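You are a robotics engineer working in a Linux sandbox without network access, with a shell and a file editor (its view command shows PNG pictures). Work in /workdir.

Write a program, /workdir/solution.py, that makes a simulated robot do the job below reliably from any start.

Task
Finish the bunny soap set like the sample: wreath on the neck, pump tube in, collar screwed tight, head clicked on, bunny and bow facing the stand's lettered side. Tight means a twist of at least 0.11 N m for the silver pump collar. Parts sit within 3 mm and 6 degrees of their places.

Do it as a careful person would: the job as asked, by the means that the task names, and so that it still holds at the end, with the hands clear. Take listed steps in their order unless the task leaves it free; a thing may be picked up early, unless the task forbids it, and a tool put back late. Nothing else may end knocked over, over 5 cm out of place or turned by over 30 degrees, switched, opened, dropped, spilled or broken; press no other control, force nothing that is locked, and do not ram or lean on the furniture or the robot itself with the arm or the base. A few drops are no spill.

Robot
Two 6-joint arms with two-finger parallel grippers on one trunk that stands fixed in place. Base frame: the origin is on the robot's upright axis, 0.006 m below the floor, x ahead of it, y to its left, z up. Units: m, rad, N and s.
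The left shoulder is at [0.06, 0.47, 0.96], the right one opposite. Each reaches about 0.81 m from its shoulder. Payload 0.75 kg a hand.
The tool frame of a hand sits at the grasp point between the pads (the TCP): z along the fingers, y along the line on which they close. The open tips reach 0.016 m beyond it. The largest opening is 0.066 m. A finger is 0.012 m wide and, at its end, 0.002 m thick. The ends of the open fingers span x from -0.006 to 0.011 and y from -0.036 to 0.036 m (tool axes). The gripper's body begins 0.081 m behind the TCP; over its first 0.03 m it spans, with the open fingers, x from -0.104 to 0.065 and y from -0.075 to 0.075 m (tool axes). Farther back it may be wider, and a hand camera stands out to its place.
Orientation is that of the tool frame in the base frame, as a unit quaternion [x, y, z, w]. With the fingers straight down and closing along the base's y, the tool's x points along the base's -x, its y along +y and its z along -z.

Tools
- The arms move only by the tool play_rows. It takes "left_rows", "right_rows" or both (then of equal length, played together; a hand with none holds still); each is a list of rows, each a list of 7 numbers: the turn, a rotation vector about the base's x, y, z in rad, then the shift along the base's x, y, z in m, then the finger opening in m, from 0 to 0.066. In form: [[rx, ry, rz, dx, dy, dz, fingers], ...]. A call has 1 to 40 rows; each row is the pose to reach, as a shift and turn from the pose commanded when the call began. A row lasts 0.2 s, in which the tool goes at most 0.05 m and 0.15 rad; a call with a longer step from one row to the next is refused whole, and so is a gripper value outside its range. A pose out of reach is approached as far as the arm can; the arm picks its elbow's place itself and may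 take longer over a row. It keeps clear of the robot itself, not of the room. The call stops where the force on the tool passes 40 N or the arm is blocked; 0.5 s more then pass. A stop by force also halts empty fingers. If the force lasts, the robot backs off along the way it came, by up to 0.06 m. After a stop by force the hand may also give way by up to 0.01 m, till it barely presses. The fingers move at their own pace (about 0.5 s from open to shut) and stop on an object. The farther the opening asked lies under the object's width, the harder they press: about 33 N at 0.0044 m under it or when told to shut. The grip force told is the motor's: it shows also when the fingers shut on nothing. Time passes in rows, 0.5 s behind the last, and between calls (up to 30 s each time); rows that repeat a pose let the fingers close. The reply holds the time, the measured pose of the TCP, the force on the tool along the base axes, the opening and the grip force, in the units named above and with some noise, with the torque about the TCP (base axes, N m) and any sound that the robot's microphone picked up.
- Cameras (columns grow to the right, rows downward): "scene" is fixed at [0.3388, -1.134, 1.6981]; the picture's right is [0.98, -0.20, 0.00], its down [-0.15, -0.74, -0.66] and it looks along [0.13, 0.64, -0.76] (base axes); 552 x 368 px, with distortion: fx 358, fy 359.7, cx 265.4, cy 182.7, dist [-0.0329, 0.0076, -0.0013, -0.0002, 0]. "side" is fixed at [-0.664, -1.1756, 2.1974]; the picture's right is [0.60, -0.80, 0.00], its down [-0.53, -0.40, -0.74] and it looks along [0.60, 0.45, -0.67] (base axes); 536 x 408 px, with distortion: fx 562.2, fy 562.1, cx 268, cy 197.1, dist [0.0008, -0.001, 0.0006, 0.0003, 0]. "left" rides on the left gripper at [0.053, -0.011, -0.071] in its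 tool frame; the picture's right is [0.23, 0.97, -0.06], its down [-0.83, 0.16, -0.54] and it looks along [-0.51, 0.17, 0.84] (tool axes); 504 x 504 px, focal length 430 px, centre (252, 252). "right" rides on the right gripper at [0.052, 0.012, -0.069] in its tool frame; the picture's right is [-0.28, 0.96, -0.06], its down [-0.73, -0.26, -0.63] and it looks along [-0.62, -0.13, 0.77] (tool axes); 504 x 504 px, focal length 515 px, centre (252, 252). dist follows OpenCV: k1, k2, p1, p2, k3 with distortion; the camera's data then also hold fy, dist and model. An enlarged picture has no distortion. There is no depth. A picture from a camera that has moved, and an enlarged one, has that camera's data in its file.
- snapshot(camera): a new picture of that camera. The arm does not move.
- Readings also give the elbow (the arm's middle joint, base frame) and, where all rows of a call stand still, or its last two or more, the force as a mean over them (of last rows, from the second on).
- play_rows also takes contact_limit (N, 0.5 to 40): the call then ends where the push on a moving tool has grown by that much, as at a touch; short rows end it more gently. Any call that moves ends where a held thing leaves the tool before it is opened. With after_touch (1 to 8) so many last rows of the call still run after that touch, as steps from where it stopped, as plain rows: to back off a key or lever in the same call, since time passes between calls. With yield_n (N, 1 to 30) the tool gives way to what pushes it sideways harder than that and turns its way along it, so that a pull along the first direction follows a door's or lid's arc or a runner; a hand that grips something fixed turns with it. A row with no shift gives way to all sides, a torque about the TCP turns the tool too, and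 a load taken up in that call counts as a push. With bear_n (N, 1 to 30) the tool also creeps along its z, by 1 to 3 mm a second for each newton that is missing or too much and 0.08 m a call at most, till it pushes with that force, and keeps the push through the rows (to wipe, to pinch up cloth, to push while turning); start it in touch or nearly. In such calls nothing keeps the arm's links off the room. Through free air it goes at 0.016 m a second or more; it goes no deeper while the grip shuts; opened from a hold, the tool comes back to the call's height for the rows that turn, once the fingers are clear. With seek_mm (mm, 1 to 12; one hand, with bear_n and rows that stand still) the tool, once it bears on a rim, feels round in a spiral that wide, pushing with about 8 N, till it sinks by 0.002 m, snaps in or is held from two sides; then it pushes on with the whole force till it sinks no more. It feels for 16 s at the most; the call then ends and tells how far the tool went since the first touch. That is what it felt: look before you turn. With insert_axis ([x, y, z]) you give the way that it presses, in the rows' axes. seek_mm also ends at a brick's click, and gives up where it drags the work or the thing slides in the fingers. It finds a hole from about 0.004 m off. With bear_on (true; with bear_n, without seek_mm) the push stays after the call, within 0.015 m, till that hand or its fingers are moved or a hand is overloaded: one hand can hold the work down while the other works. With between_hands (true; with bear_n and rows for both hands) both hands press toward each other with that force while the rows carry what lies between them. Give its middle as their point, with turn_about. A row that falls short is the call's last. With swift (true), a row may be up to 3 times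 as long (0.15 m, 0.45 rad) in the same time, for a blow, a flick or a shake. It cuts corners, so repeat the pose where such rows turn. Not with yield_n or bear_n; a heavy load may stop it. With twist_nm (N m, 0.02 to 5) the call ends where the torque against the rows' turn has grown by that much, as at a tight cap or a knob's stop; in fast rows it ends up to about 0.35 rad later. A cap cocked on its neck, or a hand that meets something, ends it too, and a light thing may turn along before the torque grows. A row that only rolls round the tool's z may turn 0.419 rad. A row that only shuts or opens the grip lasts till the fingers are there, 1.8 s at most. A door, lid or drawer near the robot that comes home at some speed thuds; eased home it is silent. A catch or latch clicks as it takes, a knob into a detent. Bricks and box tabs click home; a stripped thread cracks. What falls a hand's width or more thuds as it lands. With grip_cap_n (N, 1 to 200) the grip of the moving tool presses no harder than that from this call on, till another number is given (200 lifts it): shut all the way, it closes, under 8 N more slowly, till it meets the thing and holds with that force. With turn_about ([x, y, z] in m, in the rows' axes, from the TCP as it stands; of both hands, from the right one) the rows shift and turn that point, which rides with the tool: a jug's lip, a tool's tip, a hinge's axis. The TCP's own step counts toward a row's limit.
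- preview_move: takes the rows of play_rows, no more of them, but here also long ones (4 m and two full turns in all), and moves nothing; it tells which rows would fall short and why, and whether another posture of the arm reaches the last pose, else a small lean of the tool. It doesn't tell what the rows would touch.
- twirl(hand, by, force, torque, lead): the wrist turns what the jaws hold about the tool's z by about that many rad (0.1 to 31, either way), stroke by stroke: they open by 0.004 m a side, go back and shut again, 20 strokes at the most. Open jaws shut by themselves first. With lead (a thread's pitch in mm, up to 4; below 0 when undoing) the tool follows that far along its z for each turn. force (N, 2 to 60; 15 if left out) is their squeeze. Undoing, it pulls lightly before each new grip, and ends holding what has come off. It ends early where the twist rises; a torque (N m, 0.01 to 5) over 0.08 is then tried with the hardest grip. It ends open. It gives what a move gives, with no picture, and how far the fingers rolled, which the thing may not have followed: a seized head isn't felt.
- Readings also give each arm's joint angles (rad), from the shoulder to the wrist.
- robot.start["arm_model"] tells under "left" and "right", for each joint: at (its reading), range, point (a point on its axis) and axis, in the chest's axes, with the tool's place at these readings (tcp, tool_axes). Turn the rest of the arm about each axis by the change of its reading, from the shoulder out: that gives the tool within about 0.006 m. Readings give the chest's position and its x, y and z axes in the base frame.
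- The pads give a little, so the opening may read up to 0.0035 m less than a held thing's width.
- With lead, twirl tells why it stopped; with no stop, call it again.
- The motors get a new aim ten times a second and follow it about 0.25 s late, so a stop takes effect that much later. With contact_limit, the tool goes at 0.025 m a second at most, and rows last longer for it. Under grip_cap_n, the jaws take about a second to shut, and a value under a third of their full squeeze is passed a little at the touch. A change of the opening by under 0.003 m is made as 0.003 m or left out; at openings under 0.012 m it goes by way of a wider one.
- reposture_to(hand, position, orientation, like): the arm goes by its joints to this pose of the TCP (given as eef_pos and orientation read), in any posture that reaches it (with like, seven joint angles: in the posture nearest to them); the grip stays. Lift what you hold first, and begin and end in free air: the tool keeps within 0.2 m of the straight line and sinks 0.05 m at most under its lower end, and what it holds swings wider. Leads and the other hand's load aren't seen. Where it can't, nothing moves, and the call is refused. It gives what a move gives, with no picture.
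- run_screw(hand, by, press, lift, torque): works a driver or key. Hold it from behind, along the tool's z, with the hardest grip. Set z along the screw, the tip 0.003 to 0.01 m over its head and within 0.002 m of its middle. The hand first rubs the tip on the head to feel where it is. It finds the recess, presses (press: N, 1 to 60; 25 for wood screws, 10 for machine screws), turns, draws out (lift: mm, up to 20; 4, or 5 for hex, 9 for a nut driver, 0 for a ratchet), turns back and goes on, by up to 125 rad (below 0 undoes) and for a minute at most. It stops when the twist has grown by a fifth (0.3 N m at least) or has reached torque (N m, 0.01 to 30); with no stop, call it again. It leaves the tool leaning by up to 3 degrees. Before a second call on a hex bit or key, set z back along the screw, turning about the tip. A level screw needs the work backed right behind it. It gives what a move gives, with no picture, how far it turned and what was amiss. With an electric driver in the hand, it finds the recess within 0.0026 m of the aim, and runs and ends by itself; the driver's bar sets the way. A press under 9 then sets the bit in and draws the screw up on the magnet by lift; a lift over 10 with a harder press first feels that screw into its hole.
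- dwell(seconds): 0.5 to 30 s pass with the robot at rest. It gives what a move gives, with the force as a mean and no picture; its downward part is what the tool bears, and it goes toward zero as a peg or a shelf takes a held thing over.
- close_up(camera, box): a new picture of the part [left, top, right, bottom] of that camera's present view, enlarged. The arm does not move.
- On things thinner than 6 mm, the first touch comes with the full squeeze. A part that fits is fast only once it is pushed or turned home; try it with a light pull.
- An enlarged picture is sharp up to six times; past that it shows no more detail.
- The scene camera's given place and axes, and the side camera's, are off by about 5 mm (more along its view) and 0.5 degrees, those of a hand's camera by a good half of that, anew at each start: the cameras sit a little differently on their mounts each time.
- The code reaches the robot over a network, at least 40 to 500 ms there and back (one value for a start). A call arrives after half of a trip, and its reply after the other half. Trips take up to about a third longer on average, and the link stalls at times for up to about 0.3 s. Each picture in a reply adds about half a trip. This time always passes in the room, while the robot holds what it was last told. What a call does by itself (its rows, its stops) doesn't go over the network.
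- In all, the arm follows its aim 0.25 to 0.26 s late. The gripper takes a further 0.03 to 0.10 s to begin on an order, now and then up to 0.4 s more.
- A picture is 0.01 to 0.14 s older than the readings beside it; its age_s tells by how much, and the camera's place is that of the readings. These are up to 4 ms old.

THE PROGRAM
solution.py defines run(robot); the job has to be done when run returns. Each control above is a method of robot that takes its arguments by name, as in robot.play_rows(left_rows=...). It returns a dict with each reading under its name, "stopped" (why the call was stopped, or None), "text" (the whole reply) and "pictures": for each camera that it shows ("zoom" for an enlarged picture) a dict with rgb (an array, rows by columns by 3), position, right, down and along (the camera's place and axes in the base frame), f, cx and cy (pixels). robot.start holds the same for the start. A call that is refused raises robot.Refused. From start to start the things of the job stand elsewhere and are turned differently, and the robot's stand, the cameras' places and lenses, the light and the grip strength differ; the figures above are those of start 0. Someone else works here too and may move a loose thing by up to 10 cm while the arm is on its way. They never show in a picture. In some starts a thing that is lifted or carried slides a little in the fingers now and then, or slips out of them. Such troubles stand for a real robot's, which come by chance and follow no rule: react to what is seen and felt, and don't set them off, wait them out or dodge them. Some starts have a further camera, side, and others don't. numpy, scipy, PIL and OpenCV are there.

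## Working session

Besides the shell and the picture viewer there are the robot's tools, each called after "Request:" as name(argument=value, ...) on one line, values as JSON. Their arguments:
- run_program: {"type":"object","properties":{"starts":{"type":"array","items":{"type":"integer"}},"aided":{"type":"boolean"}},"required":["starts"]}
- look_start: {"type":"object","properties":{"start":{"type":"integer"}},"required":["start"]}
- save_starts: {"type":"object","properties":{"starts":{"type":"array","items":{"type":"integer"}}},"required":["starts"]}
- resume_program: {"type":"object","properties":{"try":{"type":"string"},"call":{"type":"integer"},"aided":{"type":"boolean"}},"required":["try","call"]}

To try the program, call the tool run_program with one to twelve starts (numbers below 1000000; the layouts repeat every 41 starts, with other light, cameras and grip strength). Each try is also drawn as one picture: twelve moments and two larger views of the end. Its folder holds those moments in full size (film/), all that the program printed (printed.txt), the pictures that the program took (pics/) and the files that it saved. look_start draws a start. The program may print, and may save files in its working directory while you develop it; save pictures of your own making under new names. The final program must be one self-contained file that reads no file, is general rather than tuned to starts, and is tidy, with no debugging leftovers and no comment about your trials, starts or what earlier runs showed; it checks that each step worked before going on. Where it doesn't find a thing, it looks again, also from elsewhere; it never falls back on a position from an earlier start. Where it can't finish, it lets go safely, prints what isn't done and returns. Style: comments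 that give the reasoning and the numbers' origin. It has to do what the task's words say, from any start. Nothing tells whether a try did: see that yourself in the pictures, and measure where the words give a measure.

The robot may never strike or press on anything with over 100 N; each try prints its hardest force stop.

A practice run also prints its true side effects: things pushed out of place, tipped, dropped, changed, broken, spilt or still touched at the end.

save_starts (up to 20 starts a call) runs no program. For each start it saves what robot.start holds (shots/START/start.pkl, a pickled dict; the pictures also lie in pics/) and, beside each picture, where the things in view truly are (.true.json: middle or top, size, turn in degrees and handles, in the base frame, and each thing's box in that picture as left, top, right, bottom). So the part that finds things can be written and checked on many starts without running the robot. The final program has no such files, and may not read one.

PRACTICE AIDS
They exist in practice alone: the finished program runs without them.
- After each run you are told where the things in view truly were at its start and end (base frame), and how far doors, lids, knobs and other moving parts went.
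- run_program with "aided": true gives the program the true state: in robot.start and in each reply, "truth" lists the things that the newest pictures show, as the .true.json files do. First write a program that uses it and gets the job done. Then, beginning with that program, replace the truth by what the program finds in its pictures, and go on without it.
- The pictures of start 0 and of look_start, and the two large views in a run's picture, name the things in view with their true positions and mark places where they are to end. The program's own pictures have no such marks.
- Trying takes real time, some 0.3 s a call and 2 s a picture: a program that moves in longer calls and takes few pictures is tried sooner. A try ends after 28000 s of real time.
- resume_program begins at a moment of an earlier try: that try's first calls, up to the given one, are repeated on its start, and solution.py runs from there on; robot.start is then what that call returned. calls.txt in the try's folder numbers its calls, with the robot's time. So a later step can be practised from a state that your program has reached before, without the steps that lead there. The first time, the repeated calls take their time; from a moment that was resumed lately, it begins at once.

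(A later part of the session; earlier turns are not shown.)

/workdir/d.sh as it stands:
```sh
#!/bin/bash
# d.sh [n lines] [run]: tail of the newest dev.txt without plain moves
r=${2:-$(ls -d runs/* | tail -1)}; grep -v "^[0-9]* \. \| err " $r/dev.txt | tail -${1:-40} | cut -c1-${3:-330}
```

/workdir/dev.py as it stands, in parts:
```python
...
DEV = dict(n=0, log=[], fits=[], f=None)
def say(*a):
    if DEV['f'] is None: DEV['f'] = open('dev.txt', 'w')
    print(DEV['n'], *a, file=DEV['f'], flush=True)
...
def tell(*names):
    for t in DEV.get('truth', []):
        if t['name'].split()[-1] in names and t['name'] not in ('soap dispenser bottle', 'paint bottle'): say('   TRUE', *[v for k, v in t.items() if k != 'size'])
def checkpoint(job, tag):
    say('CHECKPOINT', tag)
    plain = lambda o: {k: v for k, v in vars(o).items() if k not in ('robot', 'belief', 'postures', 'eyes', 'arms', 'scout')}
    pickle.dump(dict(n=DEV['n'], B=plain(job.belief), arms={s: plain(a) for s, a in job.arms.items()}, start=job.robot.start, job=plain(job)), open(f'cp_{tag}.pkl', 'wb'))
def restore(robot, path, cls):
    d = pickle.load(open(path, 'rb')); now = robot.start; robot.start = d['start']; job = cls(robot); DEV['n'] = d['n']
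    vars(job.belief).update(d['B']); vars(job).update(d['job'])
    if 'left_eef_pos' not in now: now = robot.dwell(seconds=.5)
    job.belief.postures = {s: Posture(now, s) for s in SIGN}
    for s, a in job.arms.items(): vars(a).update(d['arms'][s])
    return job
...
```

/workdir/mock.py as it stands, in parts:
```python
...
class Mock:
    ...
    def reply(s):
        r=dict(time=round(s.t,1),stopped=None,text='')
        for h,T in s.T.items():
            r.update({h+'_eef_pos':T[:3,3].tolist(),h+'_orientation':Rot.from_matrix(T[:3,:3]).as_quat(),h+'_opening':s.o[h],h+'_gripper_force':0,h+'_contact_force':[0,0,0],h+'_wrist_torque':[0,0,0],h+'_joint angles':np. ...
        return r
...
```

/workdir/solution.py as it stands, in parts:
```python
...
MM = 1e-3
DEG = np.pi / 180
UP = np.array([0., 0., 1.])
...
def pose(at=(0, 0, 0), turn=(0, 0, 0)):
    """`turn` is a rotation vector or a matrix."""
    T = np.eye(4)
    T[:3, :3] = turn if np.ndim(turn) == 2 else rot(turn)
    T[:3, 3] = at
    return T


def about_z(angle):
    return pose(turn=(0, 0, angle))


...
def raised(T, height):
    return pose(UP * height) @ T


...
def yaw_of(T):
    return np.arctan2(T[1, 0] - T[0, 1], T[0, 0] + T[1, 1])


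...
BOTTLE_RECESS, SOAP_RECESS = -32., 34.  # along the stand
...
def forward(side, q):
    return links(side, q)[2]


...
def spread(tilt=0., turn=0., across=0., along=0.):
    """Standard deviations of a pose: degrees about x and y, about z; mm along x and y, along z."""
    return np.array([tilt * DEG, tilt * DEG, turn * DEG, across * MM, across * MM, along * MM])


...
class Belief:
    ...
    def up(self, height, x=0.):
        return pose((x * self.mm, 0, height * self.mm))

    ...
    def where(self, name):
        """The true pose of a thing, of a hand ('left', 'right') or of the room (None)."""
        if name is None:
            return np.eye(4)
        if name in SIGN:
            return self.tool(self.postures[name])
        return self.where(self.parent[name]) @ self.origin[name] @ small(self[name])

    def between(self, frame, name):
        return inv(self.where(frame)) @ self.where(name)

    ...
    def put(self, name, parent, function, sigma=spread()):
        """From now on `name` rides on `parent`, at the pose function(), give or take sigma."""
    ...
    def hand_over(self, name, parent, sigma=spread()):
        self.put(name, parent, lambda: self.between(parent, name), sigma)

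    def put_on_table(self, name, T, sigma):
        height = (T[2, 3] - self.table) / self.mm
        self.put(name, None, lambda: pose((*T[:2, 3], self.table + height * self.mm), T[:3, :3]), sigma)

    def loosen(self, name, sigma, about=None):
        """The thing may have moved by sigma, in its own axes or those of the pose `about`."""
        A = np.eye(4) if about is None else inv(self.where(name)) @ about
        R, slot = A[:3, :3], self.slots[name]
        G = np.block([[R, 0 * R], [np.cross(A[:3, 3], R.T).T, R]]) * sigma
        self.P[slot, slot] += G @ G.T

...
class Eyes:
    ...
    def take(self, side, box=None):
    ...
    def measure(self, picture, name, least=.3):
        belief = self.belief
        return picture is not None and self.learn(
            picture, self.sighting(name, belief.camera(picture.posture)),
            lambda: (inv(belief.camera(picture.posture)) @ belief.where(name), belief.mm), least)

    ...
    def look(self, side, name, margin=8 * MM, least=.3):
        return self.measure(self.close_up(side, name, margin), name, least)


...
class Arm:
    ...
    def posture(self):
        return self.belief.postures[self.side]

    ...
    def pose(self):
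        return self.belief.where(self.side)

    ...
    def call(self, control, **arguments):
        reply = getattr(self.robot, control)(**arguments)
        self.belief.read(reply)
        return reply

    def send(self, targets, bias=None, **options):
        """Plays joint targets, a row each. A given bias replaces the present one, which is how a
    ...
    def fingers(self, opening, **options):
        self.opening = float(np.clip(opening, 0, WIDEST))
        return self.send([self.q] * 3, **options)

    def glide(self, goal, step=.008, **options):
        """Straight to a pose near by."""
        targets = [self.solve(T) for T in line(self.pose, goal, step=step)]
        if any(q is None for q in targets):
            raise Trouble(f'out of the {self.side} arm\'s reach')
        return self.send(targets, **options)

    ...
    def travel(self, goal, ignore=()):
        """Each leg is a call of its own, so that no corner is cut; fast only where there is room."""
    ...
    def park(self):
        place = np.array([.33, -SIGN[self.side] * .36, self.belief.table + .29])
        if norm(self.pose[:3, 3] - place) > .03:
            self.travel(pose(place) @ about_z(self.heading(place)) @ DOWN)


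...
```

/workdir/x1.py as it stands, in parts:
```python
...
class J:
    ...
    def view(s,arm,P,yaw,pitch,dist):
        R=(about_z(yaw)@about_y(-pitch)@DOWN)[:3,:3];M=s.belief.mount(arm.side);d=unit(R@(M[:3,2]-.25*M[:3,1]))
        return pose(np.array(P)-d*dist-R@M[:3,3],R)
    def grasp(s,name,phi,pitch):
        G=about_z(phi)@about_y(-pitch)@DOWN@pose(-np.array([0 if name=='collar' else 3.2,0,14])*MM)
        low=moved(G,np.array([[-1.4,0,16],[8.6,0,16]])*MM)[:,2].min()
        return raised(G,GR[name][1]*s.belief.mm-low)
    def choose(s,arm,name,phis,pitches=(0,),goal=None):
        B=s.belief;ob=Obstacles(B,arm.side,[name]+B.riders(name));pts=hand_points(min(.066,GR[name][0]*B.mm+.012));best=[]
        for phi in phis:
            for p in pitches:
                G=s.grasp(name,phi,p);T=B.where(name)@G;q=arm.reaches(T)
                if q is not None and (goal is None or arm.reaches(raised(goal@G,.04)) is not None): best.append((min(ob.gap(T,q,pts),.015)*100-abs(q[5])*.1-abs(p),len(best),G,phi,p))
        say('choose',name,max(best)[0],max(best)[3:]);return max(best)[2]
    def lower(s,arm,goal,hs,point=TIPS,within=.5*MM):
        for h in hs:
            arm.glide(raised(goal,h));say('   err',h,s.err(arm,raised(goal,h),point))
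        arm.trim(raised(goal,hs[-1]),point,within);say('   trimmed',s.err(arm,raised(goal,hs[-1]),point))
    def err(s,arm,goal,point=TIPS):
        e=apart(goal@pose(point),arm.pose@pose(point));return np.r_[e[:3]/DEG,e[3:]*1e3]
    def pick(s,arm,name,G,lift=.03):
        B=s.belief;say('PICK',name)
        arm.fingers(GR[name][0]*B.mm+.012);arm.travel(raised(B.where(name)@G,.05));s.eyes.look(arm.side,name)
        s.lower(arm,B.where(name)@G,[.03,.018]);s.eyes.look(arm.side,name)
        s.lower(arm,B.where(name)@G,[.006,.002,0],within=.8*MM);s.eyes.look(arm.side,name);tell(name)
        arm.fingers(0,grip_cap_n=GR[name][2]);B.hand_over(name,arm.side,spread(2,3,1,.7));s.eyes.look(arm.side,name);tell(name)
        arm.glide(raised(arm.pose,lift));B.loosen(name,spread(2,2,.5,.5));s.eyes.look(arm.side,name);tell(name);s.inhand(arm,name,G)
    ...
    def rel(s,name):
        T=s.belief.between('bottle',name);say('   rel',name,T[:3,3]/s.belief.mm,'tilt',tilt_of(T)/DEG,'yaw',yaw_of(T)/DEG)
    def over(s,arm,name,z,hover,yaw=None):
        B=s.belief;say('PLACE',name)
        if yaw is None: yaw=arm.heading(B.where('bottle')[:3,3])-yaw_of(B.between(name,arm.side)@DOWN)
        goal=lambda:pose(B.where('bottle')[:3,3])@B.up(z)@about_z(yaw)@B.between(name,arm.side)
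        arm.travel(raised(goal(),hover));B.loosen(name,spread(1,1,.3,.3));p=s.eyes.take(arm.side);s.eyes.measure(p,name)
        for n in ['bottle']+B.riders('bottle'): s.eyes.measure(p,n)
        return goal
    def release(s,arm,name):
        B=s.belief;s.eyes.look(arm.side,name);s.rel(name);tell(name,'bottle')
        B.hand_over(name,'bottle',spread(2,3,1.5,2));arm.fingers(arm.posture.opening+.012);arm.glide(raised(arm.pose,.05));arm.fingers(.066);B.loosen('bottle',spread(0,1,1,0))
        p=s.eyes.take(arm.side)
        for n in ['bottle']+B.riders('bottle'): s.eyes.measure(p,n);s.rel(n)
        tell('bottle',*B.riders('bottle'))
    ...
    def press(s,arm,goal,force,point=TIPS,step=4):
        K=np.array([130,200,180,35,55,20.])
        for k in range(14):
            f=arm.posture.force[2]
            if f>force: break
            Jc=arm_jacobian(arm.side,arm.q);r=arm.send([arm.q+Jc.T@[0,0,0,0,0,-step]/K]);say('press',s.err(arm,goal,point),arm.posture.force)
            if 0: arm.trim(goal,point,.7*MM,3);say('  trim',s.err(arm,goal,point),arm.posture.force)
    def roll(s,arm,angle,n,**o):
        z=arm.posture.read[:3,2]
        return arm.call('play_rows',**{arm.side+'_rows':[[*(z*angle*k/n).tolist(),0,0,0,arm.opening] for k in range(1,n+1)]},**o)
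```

```bash
cd /workdir
cat > x8.py <<'EOF'
@harness
def run(robot):
    j=restore(robot,'/workdir/runs/018_start13/cp_tight.pkl',J);B=j.belief;arm=j.arms['left'];H=j.arms['right']
    j.roll(arm,-.035,1);arm.fingers(.045);H.fingers(.066);H.glide(H.pose@pose((0,0,-.07)));arm.glide(raised(arm.pose,.07));arm.fingers(.066)
    B.put('tube','bottle',lambda:B.up(126),spread(.3,0,.4,.2));B.put('collar','bottle',lambda:B.up(114.8),spread(.3,0,.2,.4));B.loosen('bottle',spread(0,2,2,0))
    q1=np.array([1.2,-.1,1.9,0,1.3,0]);q2=np.array([1.2,0,2.1,0,-.6,0]);H.travel(forward('right',q2));T=forward('right',q1)
    H.call('reposture_to',hand='right',position=T[:3,3].tolist(),orientation=Rotation.from_matrix(T[:3,:3]).as_quat().tolist(),like=np.insert(q1,2,0).tolist());H.bias*=0;H.way*=0;H.park()
    p=j.eyes.take('left')
    for n in('bottle','collar','tube'): j.eyes.measure(p,n)
    j.rel('collar');tell('bottle','collar')
    yaw=[t['yaw'] for t in DEV['truth'] if 'bunny' in t['name']][0]*DEG
    j.pick(arm,'bow',j.choose(arm,'bow',[np.pi/2]))
    goal=j.over(arm,'bow',130.8,.045,yaw);pt=B.between('left','bow')[:3,3]
    j.lower(arm,goal(),[.037],pt,.001);j.lower(arm,goal(),[.022,.015],pt,.3*MM);j.eyes.look('left','bow');j.eyes.look('left','tube');j.rel('bow');j.rel('tube');checkpoint(j,'bow0')
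    for h in (11,8,5,3,1,0,-1,-2):
        arm.glide(raised(goal(),h*MM));say('down',h,j.err(arm,goal(),pt),arm.posture.force)
        if arm.posture.force[2]>7: break
    j.release(arm,'bow');checkpoint(j,'bow1');arm.park()
    H.travel(j.view(H,B.where('head')[:3,3],1.,0,.2))
    j.pick(H,'head',j.choose(H,'head',[0,np.pi]))
    goal=lambda:pose((.29,.04,B.table))@about_z(yaw)@B.between('head','right')
    H.travel(raised(goal(),.02));j.lower(H,goal(),[.008,.002,0],within=.003);B.hand_over('head',None,spread(0,3,1,0));H.fingers(.04);H.park();checkpoint(j,'head0')
EOF
cat src/[a-f]_*.py dev.py x1.py x8.py > solution.py
```

```text
(no output)
```

Request:
resume_program(try="018_start13", call=220, aided=true)

```text
start 13: the program ran to its end; ended at 305 s after 36 calls; force stops 0; side effects: set bow is still touched; picture: runs/020_start13/film.png
truly, at the start (base frame, m): marble soap stand middle [0.42, -0.046, 0.765], turned -151.0 degrees; small bunny bottle middle [0.393, 0.101, 0.819], turned 38.0 degrees; paper rose wreath middle [0.292, 0.118, 0.763], turned -147.0 degrees; white pump tube middle [0.341, 0.226, 0.837], turned 179.0 degrees; purple satin bow middle [0.282, 0.043, 0.764], turned -13.0 degrees; oval guest soap middle [0.274, -0.263, 0.767], turned -90.0 degrees; silver pump collar middle [0.228, 0.069, 0.765], turned 33.0 degrees; silver pump head middle [0.287, -0.102, 0.766], turned -59.0 degrees; tall pump holder middle [0.341, 0.226, 0.816], turned -97.0 degrees; sample soap set middle [0.357, -0.211, 0.856], turned -92.0 degrees; sealed sequin box middle [0.453, 0.281, 0.772], turned -70.0 degrees; glitter jar lid middle [0.384, 0.448, 0.878], turned -129.0 degrees; black plastic tray middle [0.453, 0.281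, 0.763], turned -70.0 degrees; scalloped paper plate middle [0.545, 0.122, 0.806], turned -68.0 degrees; wrapped napkin pack middle [0.571, 0.13, 0.803], turned -67.0 degrees; paint bottle cap middle [0.53, 0.446, 0.991], turned -22.0 degrees
truly, at the end (base frame, m): marble soap stand middle [0.42, -0.046, 0.765], turned -151.0 degrees; small bunny bottle middle [0.395, 0.1, 0.819], turned 39.0 degrees; paper rose wreath middle [0.395, 0.099, 0.865], turned -131.0 degrees; purple satin bow middle [0.28, 0.045, 0.789], turned -13.0 degrees; oval guest soap middle [0.274, -0.263, 0.767], turned -90.0 degrees; silver pump collar middle [0.395, 0.1, 0.878], turned 71.0 degrees; silver pump head middle [0.287, -0.102, 0.766], turned -59.0 degrees; tall pump holder middle [0.341, 0.226, 0.816], turned -97.0 degrees; sample soap set middle [0.357, -0.211, 0.856], turned -92.0 degrees; scalloped paper plate middle [0.545, 0.122, 0.806], turned -68.0 degrees; sealed sequin box middle [0.453, 0.281, 0.772], turned -70.0 degrees; black plastic tray middle [0.453, 0.281, 0.763], turned -70.0 degrees; wrapped napkin pack middle [0.571, 0.13, 0.803], turned -67.0 degrees; gel pen cap middle [0.604, 0.078, 0.763], turned 91.0 degrees; flat paintbrush middle [0.534, -0.144, 0.761], turned -2.0 degrees; marble paperweight middle [0.602, 0.164, 0.781], turned -92.0 degrees
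truly, parts that move: white craft case lid turns from 0 (shut) to 105 (open) degrees: -0 at the start, -0 to -0 on the way, -0 at the end
Traceback (most recent call last):
  File "solution.py", line 1105, in run
    try: main(Spy(robot))
         ~~~~^^^^^^^^^^^^
  File "solution.py", line 1191, in run
    goal=j.over(arm,'bow',130.8,.045,yaw);pt=B.between('left','bow')[:3,3]
  File "solution.py", line 1149, in over
    arm.travel(raised(goal(),hover));B.loosen(name,spread(1,1,.3,.3));p=s.eyes.take(arm.side);s.eyes.measure(p,name)
    ~~~~~~~~~~^^^^^^^^^^^^^^^^^^^^^^
  File "solution.py", line 1033, in travel
    for leg in self.plan(goal, ignore):
               ~~~~~~~~~^^^^^^^^^^^^^^
  File "solution.py", line 1006, in plan
    raise Trouble(f'out of the {self.side} arm\'s reach')
<run_path>.Trouble: out of the left arm's reach
```

```bash
cd /workdir && ./d.sh 80 "" 150
```

```text
229 ! r [ 179.7 -165.7  985.7] F 0 0 -4 T 0.03 o 65.7 0 {'hand': 'right', 'position': [0.179658460655952, -0.16222029632265475, 0.996502298754836], 'o
232 fit collar 0.68 chi 0 0.1d 1.1mm
232 fit tube 0.58 chi 2 0.5d 0.5mm
232    rel collar [  0.    0.1 114.8] tilt 0.03539760553194137 yaw -1.194092414063515e-15
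232    TRUE small bunny bottle [0.395, 0.1, 0.819] 39.0 0 [0.757, 0.881]
232    TRUE silver pump collar [0.395, 0.1, 0.878] 71.0 0 [0.87, 0.886]
232 choose bow 1.2586214801846722 (1.5707963267948966, 0)
232 PICK bow
237 fit bow 0.87 chi 0 0.0d 0.2mm
247    trimmed [-0.2  0.   0.1 -0.8  0.3 -3.1]
248 fit bow 0.84 chi 1 0.1d 0.2mm
251    trimmed [-0.  -0.   0.2 -0.1 -0.1 -0.7]
252 fit bow 0.85 chi 6 0.3d 0.4mm
252    TRUE purple satin bow [0.282, 0.043, 0.764] -13.0 0 [0.757, 0.77]
254 fit bow 0.80 chi 0 0.2d 0.5mm
254    TRUE purple satin bow [0.282, 0.043, 0.764] -13.0 0 [0.757, 0.77]
256 fit bow 0.80 chi 0 0.4d 0.1mm
256    TRUE purple satin bow [0.28, 0.045, 0.789] -13.0 0 [0.783, 0.796]
256    in hand [ 0.   0.4 -0.1] [ 0.7  0.  -1.2]
256 PLACE bow
256 Traceback (most recent call last):
  File "solution.py", line 1105, in run
    try: main(Spy(robot))
         ~~~~^^^^^^^^^^^^
  File "solution.py", line 1191, in run
    goal=j.over(arm,'bow',130.8,.045,yaw);pt=B.between('left','bow')[:3,3]
  File "solution.py", line 1149, in over
    arm.travel(raised(goal(),hover));B.loosen(name,spread(1,1,.3,.3));p=s.eyes.take(arm.side);s.eyes.measure(p,name)
    ~~~~~~~~~~^^^^^^^^^^^^^^^^^^^^^^
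  File "solution.py", line 1033, in travel
    for leg in self.plan(goal, ignore):
               ~~~~~~~~~^^^^^^^^^^^^^^
  File "solution.py", line 1006, in plan
    raise Trouble(f'out of the {self.side} arm\'s reach')
<run_path>.Trouble: out of the left arm's reach

256 wall 42.81184387207031 cpu 1.03300403
```

```bash
cd /workdir && sed -i "s/j.choose(arm,'bow',\[np.pi\/2\])/j.choose(arm,'bow',[-np.pi\/2])/" x8.py && cat src/[a-f]_*.py dev.py x1.py x8.py > solution.py
```

```text
(no output)
```

Request:
resume_program(try="018_start13", call=220, aided=true)

```text
start 13: the program ran to its end; ended at 379 s after 92 calls; force stops 0; side effects: none; picture: runs/021_start13/film.png
truly, at the start (base frame, m): marble soap stand middle [0.42, -0.046, 0.765], turned -151.0 degrees; small bunny bottle middle [0.393, 0.101, 0.819], turned 38.0 degrees; paper rose wreath middle [0.292, 0.118, 0.763], turned -147.0 degrees; white pump tube middle [0.341, 0.226, 0.837], turned 179.0 degrees; purple satin bow middle [0.282, 0.043, 0.764], turned -13.0 degrees; oval guest soap middle [0.274, -0.263, 0.767], turned -90.0 degrees; silver pump collar middle [0.228, 0.069, 0.765], turned 33.0 degrees; silver pump head middle [0.287, -0.102, 0.766], turned -59.0 degrees; tall pump holder middle [0.341, 0.226, 0.816], turned -97.0 degrees; sample soap set middle [0.357, -0.211, 0.856], turned -92.0 degrees; sealed sequin box middle [0.453, 0.281, 0.772], turned -70.0 degrees; glitter jar lid middle [0.384, 0.448, 0.878], turned -129.0 degrees; black plastic tray middle [0.453, 0.281, 0.763], turned -70.0 degrees; scalloped paper plate middle [0.545, 0.122, 0.806], turned -68.0 degrees; wrapped napkin pack middle [0.571, 0.13, 0.803], turned -67.0 degrees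; paint bottle cap middle [0.53, 0.446, 0.991], turned -22.0 degrees
truly, at the end (base frame, m): marble soap stand middle [0.42, -0.046, 0.765], turned -151.0 degrees; small bunny bottle middle [0.395, 0.1, 0.819], turned 39.0 degrees; paper rose wreath middle [0.395, 0.099, 0.865], turned -131.0 degrees; white pump tube middle [0.395, 0.099, 0.843], turned 179.0 degrees; purple satin bow middle [0.396, 0.097, 0.892], turned 39.0 degrees; oval guest soap middle [0.274, -0.263, 0.767], turned -90.0 degrees; silver pump collar middle [0.395, 0.1, 0.878], turned 71.0 degrees; silver pump head middle [0.303, 0.05, 0.766], turned 38.0 degrees; paint bottle cap middle [0.53, 0.446, 0.991], turned -22.0 degrees; paint bottle middle [0.53, 0.446, 0.946], turned -22.0 degrees; glitter jar middle [0.384, 0.448, 0.82], turned -129.0 degrees; paint bottle cap middle [0.584, 0.44, 0.991], turned 15.0 degrees; tall pump holder middle [0.341, 0.226, 0.816], turned -97.0 degrees; paint bottle middle [0.584, 0.44, 0.946], turned 15.0 degrees; sample soap set middle [0.357, -0.211, 0.856], turned -92.0 degrees; paint bottle cap middle [0.53, 0.446, 0.856], turned -31.0 degrees
truly, parts that move: white craft case lid turns from 0 (shut) to 105 (open) degrees: -0 at the start, -0 to -0 on the way, -0 at the end
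```

```bash
cd /workdir && ./d.sh 62 "" 130
```

```text
240 fit bow 0.83 chi 2 0.1d 0.3mm
243    trimmed [ 0.1  0.2 -0.1 -0.6 -0.1  0.2]
244 fit bow 0.83 chi 1 0.0d 0.2mm
244    TRUE purple satin bow [0.282, 0.043, 0.764] -13.0 0 [0.757, 0.77]
246 fit bow 0.85 chi 1 0.7d 1.0mm
246    TRUE purple satin bow [0.283, 0.043, 0.764] -14.0 0 [0.757, 0.77]
248 fit bow 0.83 chi 0 0.4d 0.1mm
248    TRUE purple satin bow [0.281, 0.045, 0.79] -14.0 0 [0.784, 0.797]
248    in hand [ 0.1 -0.5  0.8] [-0.1  0.  -0.3]
248 PLACE bow
252 fit bow 0.57 chi 0 0.2d 0.0mm
252 fit tube 0.53 chi 1 0.1d 0.6mm
252 fit collar 0.77 chi 0 0.3d 0.3mm
253    trimmed [-0.  -0.2 -0.3  0.1 -0.9  0.9]
262    trimmed [ 0.4  0.2  0.1  0.1  0.2 -4.2]
263 fit bow 0.60 chi 0 0.0d 0.0mm
264 fit tube 0.52 chi 2 0.1d 0.3mm
264    rel bow [ -0.5   0.  141.9] tilt 0.5633719473200803 yaw 1.134798584462948
264    rel tube [ -0.2  -0.2 126. ] tilt 0.12489699566811474 yaw 1.210387010609594e-15
264 CHECKPOINT bow0
265 down 11 [-0.4 -0.1  0.1  1.4 -2.2  9.8] [ 5.3 -6.8 -0.4]
266 down 8 [-0.3 -0.   0.1  0.3 -1.1  8.9] [ 5.5 -6.1 -0.6]
267 down 5 [-0.  -0.2 -0.3  0.9  0.6  7.5] [ 3.  -3.3  2.3]
268 down 3 [-0.  -0.2  0.2  1.   0.2  4. ] [0.7 0.4 2.8]
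269 down 1 [-0.1  0.1 -0.  -0.8 -0.5  1. ] [ 0.2 -0.6  2.2]
270 down 0 [-0.  -0.2 -0.2  0.1 -0.9 -0.2] [-0.7 -0.4  4.5]
271 down -1 [-0.  -0.2  0.1  0.2 -0.9 -0.2] [ 1.  -1.3  5. ]
272 down -2 [-0.1  0.1  0.1 -0.  -0.6 -0.7] [-2.6  1.9  4.6]
273 fit bow 0.56 chi 3 0.1d 0.2mm
273    rel bow [ -1.   -0.4 130.2] tilt 0.13607664006364456 yaw 1.0743871603944388
273    TRUE small bunny bottle [0.395, 0.1, 0.819] 39.0 0 [0.757, 0.881]
273    TRUE purple satin bow [0.396, 0.097, 0.892] 39.0 0 [0.886, 0.899]
277    rel bottle [ 0. -0.  0.] tilt 0.0 yaw -3.733658491065041e-15
277    rel wreath [  0.7  -0.9 104.4] tilt 0.1562953359465889 yaw -2.8810484258770812e-15
277 fit tube 0.71 chi 0 0.2d 0.1mm
277    rel tube [ -0.2  -0.2 126. ] tilt 0.1362555685601056 yaw 4.626360546711057e-15
277 fit bow 0.70 chi 0 0.3d 0.8mm
277    rel bow [ -1.    0.1 130.9] tilt 0.28445913025743574 yaw 1.0146672887216979
277 fit collar 0.80 chi 0 0.1d 0.1mm
277    rel collar [  0.1   0.  115. ] tilt 0.024667345205715185 yaw -1.0540411059089195e-15
277    TRUE small bunny bottle [0.395, 0.1, 0.819] 39.0 0 [0.757, 0.881]
277    TRUE paper rose wreath [0.395, 0.099, 0.865] -131.0 0 [0.86, 0.87]
277    TRUE white pump tube [0.395, 0.099, 0.843] 179.0 0 [0.769, 0.918]
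277    TRUE purple satin bow [0.396, 0.097, 0.892] 39.0 0 [0.886, 0.899]
277    TRUE silver pump collar [0.395, 0.1, 0.878] 71.0 0 [0.87, 0.886]
277 CHECKPOINT bow1
281 choose head 1.402090895269791 (3.141592653589793, 0)
281 PICK head
286 fit head 0.78 chi 4 0.2d 1.3mm
292    trimmed [ 0.3 -0.1 -0.   0.2  0.2 -0. ]
293 fit head 0.72 chi 2 0.2d 0.3mm
297    trimmed [ 0.2 -0.  -0.2  0.1  0.3 -0.6]
298 fit head 0.71 chi 0 0.1d 0.1mm
298    TRUE silver pump head [0.287, -0.102, 0.766] -59.0 0 [0.757, 0.775]
300 fit head 0.74 chi 0 0.2d 0.3mm
300    TRUE silver pump head [0.287, -0.102, 0.766] -59.0 0 [0.757, 0.775]
302 fit head 0.76 chi 0 0.4d 0.2mm
302    TRUE silver pump head [0.288, -0.102, 0.795] -59.0 0 [0.786, 0.803]
302    in hand [ 0.  -0.3 -0.5] [-0.5 -0.1 -1.5]
308    trimmed [-0.  -0.3 -0.2  1.4  0.8  0.2]
312 CHECKPOINT head0
312 wall 122.06621408462524 cpu 3.5151388
```

```bash
cd /workdir
cat > x9.py <<'EOF'
@harness
def run(robot):
    j=restore(robot,'/workdir/runs/021_start13/cp_head0.pkl',J);B=j.belief;arm=j.arms['left'];H=j.arms['right']
    yaw=39*DEG
    j.pick(arm,'head',j.choose(arm,'head',[0]))
    goal=j.over(arm,'head',163,.02,yaw);pt=B.between('left','head')[:3,3]
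    j.lower(arm,goal(),[.012,.006],pt,.3*MM);j.eyes.look('left','head');j.eyes.look('left','tube');j.rel('head');j.rel('tube');arm.fingers(0,grip_cap_n=200);checkpoint(j,'head1')
    for h in (3,1,-1,-2,-3,-4,-5,-6,-7,-8,-9,-10,-11,-12):
        arm.glide(raised(goal(),h*MM));say('down',h,j.err(arm,goal(),pt),arm.posture.force)
        if arm.posture.force[2]>7: break
    j.eyes.look('left','head');j.rel('head');tell('head','bottle');checkpoint(j,'head2')
    for f in (12,18,24,30):
        j.press(arm,goal(),f,pt,3);B.loosen('head',spread(1,1,.3,1));j.eyes.look('left','head');j.rel('head');tell('head','bottle')
    checkpoint(j,'head3')
EOF
cat src/[a-f]_*.py dev.py x1.py x9.py > solution.py
```

```text
(no output)
```

Request:
resume_program(try="021_start13", call=312, aided=true)

```text
start 13: the program ran to its end; ended at 441 s after 61 calls; force stops 0; side effects: set head is still touched; picture: runs/022_start13/film.png
truly, at the start (base frame, m): marble soap stand middle [0.42, -0.046, 0.765], turned -151.0 degrees; small bunny bottle middle [0.393, 0.101, 0.819], turned 38.0 degrees; paper rose wreath middle [0.292, 0.118, 0.763], turned -147.0 degrees; white pump tube middle [0.341, 0.226, 0.837], turned 179.0 degrees; purple satin bow middle [0.282, 0.043, 0.764], turned -13.0 degrees; oval guest soap middle [0.274, -0.263, 0.767], turned -90.0 degrees; silver pump collar middle [0.228, 0.069, 0.765], turned 33.0 degrees; silver pump head middle [0.287, -0.102, 0.766], turned -59.0 degrees; tall pump holder middle [0.341, 0.226, 0.816], turned -97.0 degrees; sample soap set middle [0.357, -0.211, 0.856], turned -92.0 degrees; sealed sequin box middle [0.453, 0.281, 0.772], turned -70.0 degrees; glitter jar lid middle [0.384, 0.448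, 0.878], turned -129.0 degrees; black plastic tray middle [0.453, 0.281, 0.763], turned -70.0 degrees; scalloped paper plate middle [0.545, 0.122, 0.806], turned -68.0 degrees; wrapped napkin pack middle [0.571, 0.13, 0.803], turned -67.0 degrees; paint bottle cap middle [0.53, 0.446, 0.991], turned -22.0 degrees
truly, at the end (base frame, m): marble soap stand middle [0.42, -0.046, 0.765], turned -151.0 degrees; small bunny bottle middle [0.395, 0.101, 0.819], turned 39.0 degrees; paper rose wreath middle [0.394, 0.101, 0.865], turned -131.0 degrees; white pump tube middle [0.395, 0.101, 0.843], turned 179.0 degrees; purple satin bow middle [0.396, 0.098, 0.892], turned 23.0 degrees; oval guest soap middle [0.274, -0.263, 0.767], turned -90.0 degrees; silver pump collar middle [0.395, 0.101, 0.878], turned 72.0 degrees; silver pump head middle [0.406, 0.11, 0.916], turned 39.0 degrees; tall pump holder middle [0.341, 0.226, 0.816], turned -97.0 degrees; scalloped paper plate middle [0.545, 0.122, 0.806], turned -68.0 degrees; wrapped napkin pack middle [0.571, 0.13, 0.803], turned -67.0 degrees; sealed sequin box middle [0.453, 0.281, 0.772], turned -70.0 degrees; black plastic tray middle [0.453, 0.281, 0.763], turned -70.0 degrees; gel pen cap middle [0.604, 0.078, 0.763], turned 91.0 degrees; sample soap set middle [0.357, -0.211, 0.856], turned -92.0 degrees; white craft case lid middle [0.646, 0.287, 0.804], turned to -0.0 degrees (shut 0.0, open 105.0)
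truly, parts that move: white craft case lid turns from 0 (shut) to 105 (open) degrees: -0 at the start, -0 to -0 on the way, -0 at the end
```

```bash
cd /workdir && ./d.sh 62 "" 230
```

```text
321 fit head 0.81 chi 2 0.3d 0.3mm
329    trimmed [ 0.4 -0.3 -0.4 -0.7 -0.1  9.8]
330 fit head 0.44 chi 41 1.5d 1.0mm
330    TRUE silver pump head [0.304, 0.048, 0.766] 39.0 0 [0.757, 0.775]
332 fit head 0.82 chi 2 0.7d 1.5mm
332    TRUE silver pump head [0.302, 0.05, 0.766] 38.0 0 [0.757, 0.775]
334 fit head 0.79 chi 0 0.1d 0.1mm
334    TRUE silver pump head [0.302, 0.064, 0.771] 39.0 3 [0.762, 0.781]
334    in hand [0.4 0.9 0. ] [-0.2 -0.1 10. ]
334 PLACE head
337 fit head 0.74 chi 7 0.8d 0.9mm
337 fit tube 0.35 chi 2 0.1d 0.6mm
337 fit bow 0.37 chi 9 0.4d 0.7mm
337 fit collar 0.64 chi 4 0.3d 0.4mm
347    trimmed [-0.  -0.  -0.1  0.3 -0.3 -3.2]
348 fit head 0.72 chi 2 0.4d 0.3mm
349 fit tube 0.65 chi 1 0.1d 0.1mm
349    rel head [ -0.7  -0.3 165.5] tilt 0.12567479526333877 yaw 1.4866950705385364
349    rel tube [ -0.3  -0.2 126. ] tilt 0.1553700237598235 yaw -1.0664797609381368e-17
350 CHECKPOINT head1
351 down 3 [ 0.2 -0.1 -0.   0.9  0.3  2.6] [ 4.3 -3.8 -0.4]
352 down 1 [-0.1  0.1 -0.  -0.2 -1.1  2.9] [ 5.1 -5.8  0.3]
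353 down -1 [-0.1  0.1 -0.  -0.2 -1.  -0.5] [ 6.4 -7.2  0.8]
354 down -2 [ 0.  -0.3 -0.   0.1 -0.2 -2.1] [ 6.6 -8.1  2.7]
355 down -3 [-0.3 -0.2  0.3  0.  -0.5 -2.5] [ 6.1 -4.8  3.3]
356 down -4 [-0.2 -0.1 -0.1 -0.1 -0.4 -2.6] [-1.5  2.6  0.5]
357 down -5 [-0.1  0.  -0.  -0.4  0.1 -3.6] [-5.4  4.9  1.5]
358 down -6 [-0.2  0.  -0.1  0.1 -0.2 -4.2] [-1.5  2.   6. ]
359 down -7 [ 0.  -0.3 -0.2  0.6 -0.4 -5.6] [-0.6  1.2  9.2]
360 fit head 0.66 chi 5 0.9d 0.2mm
360    rel head [ -0.5  -0.6 157.4] tilt 0.768506932269856 yaw 1.4679451346015884
360    TRUE small bunny bottle [0.396, 0.1, 0.819] 39.0 0 [0.757, 0.881]
360    TRUE silver pump head [0.407, 0.108, 0.922] 39.0 4 [0.912, 0.933]
360 CHECKPOINT head2
361 press [ 0.2 -0.5  0.3  1.1 -0.8 -6.5] [-0.3 -0.3 12.7]
362 fit head 0.69 chi 3 1.4d 0.9mm
362    rel head [ -0.3  -1.2 157.3] tilt 1.9363621192698584 yaw 1.9232703199366525
362    TRUE small bunny bottle [0.396, 0.1, 0.819] 39.0 0 [0.757, 0.881]
362    TRUE silver pump head [0.408, 0.108, 0.921] 39.0 5 [0.91, 0.932]
363 press [ 1.5 -0.9  0.5  0.7 -0.7 -7.8] [ 0.4  0.9 13.8]
364 ! l [395.3  96.7 938.9] F -2 3 16 T -0.01 o 20.4 29  {'heard': 'snap'}
364 press [  1.8  -0.6   0.5   0.2  -0.1 -10.8] [-2.2  3.2 16.5]
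365 press [  1.8  -0.6   0.5   0.3  -0.2 -10.8] [-0.3  0.4 19.3]
366 fit head 0.68 chi 1 0.7d 0.3mm
366    rel head [ -0.4  -0.2 152.3] tilt 2.7088913846642635 yaw 1.7341889845979612
366    TRUE small bunny bottle [0.396, 0.1, 0.819] 39.0 0 [0.757, 0.881]
366    TRUE silver pump head [0.407, 0.109, 0.917] 39.0 5 [0.906, 0.927]
367 press [  2.4  -1.1   0.3   0.5   0.  -10.9] [ 4.  -4.4 26.6]
368 fit head 0.67 chi 0 0.1d 0.2mm
368    rel head [ -0.1  -0.2 151.9] tilt 2.7655842432936733 yaw 1.6459875960701298
368    TRUE small bunny bottle [0.396, 0.1, 0.819] 39.0 0 [0.757, 0.881]
368    TRUE silver pump head [0.407, 0.109, 0.916] 39.0 4 [0.906, 0.927]
369 press [  2.5  -0.9   0.2   0.2   0.8 -13. ] [-1.4  1.6 25.1]
370 press [  2.7  -0.8   0.2   0.1   1.5 -15.3] [ 3.1 -3.4 26.7]
371 press [  2.7  -0.6   0.4  -0.3   1.9 -15.8] [-1.3  1.8 28.6]
372 press [  2.7  -0.5   0.4  -0.5   2.  -16.1] [-2.8  2.7 34. ]
373 fit head 0.68 chi 17 1.2d 3.9mm
373    rel head [  0.3   1.9 150.6] tilt 1.9387694866286453 yaw 1.711337518727644
373    TRUE small bunny bottle [0.395, 0.101, 0.819] 39.0 1 [0.757, 0.882]
373    TRUE silver pump head [0.406, 0.11, 0.916] 39.0 1 [0.906, 0.925]
373 CHECKPOINT head3
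373 wall 132.65041518211365 cpu 2.884312635
```

```bash
cd /workdir && grep "choose" runs/022_start13/dev.txt
cat > x9.py <<'EOF'
@harness
def run(robot):
    j=restore(robot,'/workdir/runs/022_start13/cp_head3.pkl',J);B=j.belief;arm=j.arms['left'];H=j.arms['right']
    def rep(k):
        j.eyes.take('left');say(k,arm.posture.force,arm.posture.torque[2],[(t['name'].split()[-1],t['yaw'],t['tilt'],t['foot_top_z'][0]) for t in DEV['truth'] if t['name'].split()[-1] in('head','bow','tube') or 'bunny' in t['name']])
    arm.send([arm.q]*2,np.zeros(6));rep('unloaded');arm.fingers(.034);rep('open');arm.glide(raised(arm.pose,.03));rep('up')
    B.put('head','bottle',lambda:B.up(151.7)@about_z(DEG),spread(2,2,.3,.5));B.loosen('bottle',spread(0,1,1.5,0));B.loosen('bow',spread(0,15,.5,0));p=j.eyes.take('left')
    for n in('head','collar','bow','tube'): j.eyes.measure(p,n);j.rel(n)
    G=j.grasp('head',0,0);j.lower(arm,B.where('head')@G,[.02,.008,.002,0],within=.001);arm.fingers(0,grip_cap_n=200);rep('grip')
    B.hand_over('bottle','left',spread(1,1,1,.5));arm.glide(raised(arm.pose,.02));rep('lift');r=arm.call('dwell',seconds=1)
    j.roll(arm,1.,8);rep('rolled');j.roll(arm,190*DEG-1,8);rep('rolled');say(arm.q/DEG)
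    p=j.eyes.take('left')
    for n in('head','collar','bow','bottle'): j.eyes.measure(p,n)
    T=B.where('bottle');goal=pose((*T[:2,3],B.table))@about_z(yaw_of(T))@B.between('bottle','left');j.lower(arm,goal,[.005,.001,-.001],within=.003);rep('down');B.put_on_table('bottle',pose((*B.where('bottle')[:2,3],B.table))@about_z(yaw_of(T)),spread(0,2,2,0))
    arm.fingers(.034);arm.glide(raised(arm.pose,.04));rep('free');checkpoint(j,'turned')
    target=lambda:B.where('stand')@B.up(12,BOTTLE_RECESS)
    G=j.choose(arm,'head',np.r_[-50:51:10,130:231:10]*DEG,(.4,.5),target()@B.between('bottle','head'));arm.travel(raised(B.where('head')@G,.04));p=j.eyes.take('left')
    for n in('head','collar','bow','bottle'): j.eyes.measure(p,n)
    j.lower(arm,B.where('head')@G,[.02,.008,.002,0],within=.001);arm.fingers(0,grip_cap_n=200);rep('grip');B.hand_over('bottle','left',spread(2,2,1,.5));arm.glide(raised(arm.pose,.03));rep('lift')
    goal=lambda:target()@B.between('bottle','left');arm.travel(raised(goal(),.02));rep('over');p=j.eyes.take('left')
    for n in('head','collar','bow','bottle','stand'): j.eyes.measure(p,n)
    checkpoint(j,'over')
    H.travel(j.view(H,target()[:3,3]+UP*.03,1.,.1,.25));p=j.eyes.take('right')
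    for n in('stand','bottle','head','collar','bow'): j.eyes.measure(p,n)
    pt=B.between('left','bottle')[:3,3];j.lower(arm,goal(),[.01,.007],pt)
    for h in (4,2,0,-1,-2,-3,-4,-5,-6,-7):
        arm.glide(raised(goal(),h*MM));say('down',h,j.err(arm,goal(),pt),arm.posture.force)
        if arm.posture.force[2]>6: break
    rep('in');j.eyes.take('right');tell('bottle','stand');arm.fingers(.034);arm.glide(raised(arm.pose,.03));rep('free');j.eyes.take('right');tell('bottle','stand','sample');checkpoint(j,'stand')
EOF
cat src/[a-f]_*.py dev.py x1.py x9.py > solution.py
```

```text
312 choose head -0.7344712722041541 (0, 0)
```

Request:
resume_program(try="022_start13", call=373, aided=true)

```text
start 13: the program ran to its end; ended at 522 s after 74 calls; force stops 0; side effects: paper plate was pushed out of place; set sample is still touched; picture: runs/023_start13/film.png
truly, at the start (base frame, m): marble soap stand middle [0.42, -0.046, 0.765], turned -151.0 degrees; small bunny bottle middle [0.393, 0.101, 0.819], turned 38.0 degrees; paper rose wreath middle [0.292, 0.118, 0.763], turned -147.0 degrees; white pump tube middle [0.341, 0.226, 0.837], turned 179.0 degrees; purple satin bow middle [0.282, 0.043, 0.764], turned -13.0 degrees; oval guest soap middle [0.274, -0.263, 0.767], turned -90.0 degrees; silver pump collar middle [0.228, 0.069, 0.765], turned 33.0 degrees; silver pump head middle [0.287, -0.102, 0.766], turned -59.0 degrees; tall pump holder middle [0.341, 0.226, 0.816], turned -97.0 degrees; sample soap set middle [0.357, -0.211, 0.856], turned -92.0 degrees; sealed sequin box middle [0.453, 0.281, 0.772], turned -70.0 degrees; glitter jar lid middle [0.384, 0.448, 0.878], turned -129.0 degrees; black plastic tray middle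 [0.453, 0.281, 0.763], turned -70.0 degrees; scalloped paper plate middle [0.545, 0.122, 0.806], turned -68.0 degrees; wrapped napkin pack middle [0.571, 0.13, 0.803], turned -67.0 degrees; paint bottle cap middle [0.53, 0.446, 0.991], turned -22.0 degrees
truly, at the end (base frame, m): marble soap stand middle [0.42, -0.046, 0.765], turned -151.0 degrees; small bunny bottle middle [0.586, -0.02, 0.785], turned -67.0 degrees; paper rose wreath middle [0.628, -0.002, 0.786], turned 113.0 degrees; white pump tube middle [0.608, -0.011, 0.785], turned 114.0 degrees; purple satin bow middle [0.656, 0.01, 0.78], turned 114.0 degrees; oval guest soap middle [0.274, -0.263, 0.767], turned -90.0 degrees; silver pump collar middle [0.64, 0.003, 0.784], turned -67.0 degrees; silver pump head middle [0.679, 0.006, 0.779], turned -66.0 degrees; sample soap set middle [0.416, -0.177, 0.881], turned -76.0 degrees; wrapped napkin pack middle [0.553, 0.133, 0.797], turned -62.0 degrees; flat paintbrush middle [0.534, -0.142, 0.761], turned -5.0 degrees; gel pen cap middle [0.604, 0.101, 0.763], turned -90.0 degrees; tall pump holder middle [0.341, 0.226, 0.816], turned -97.0 degrees; gel pen middle [0.681, 0.101, 0.763], turned -90.0 degrees; tissue paper pack middle [0.694, 0.13, 0.76], turned 0.0 degrees; sealed sequin box middle [0.453, 0.281, 0.772], turned -70.0 degrees
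```

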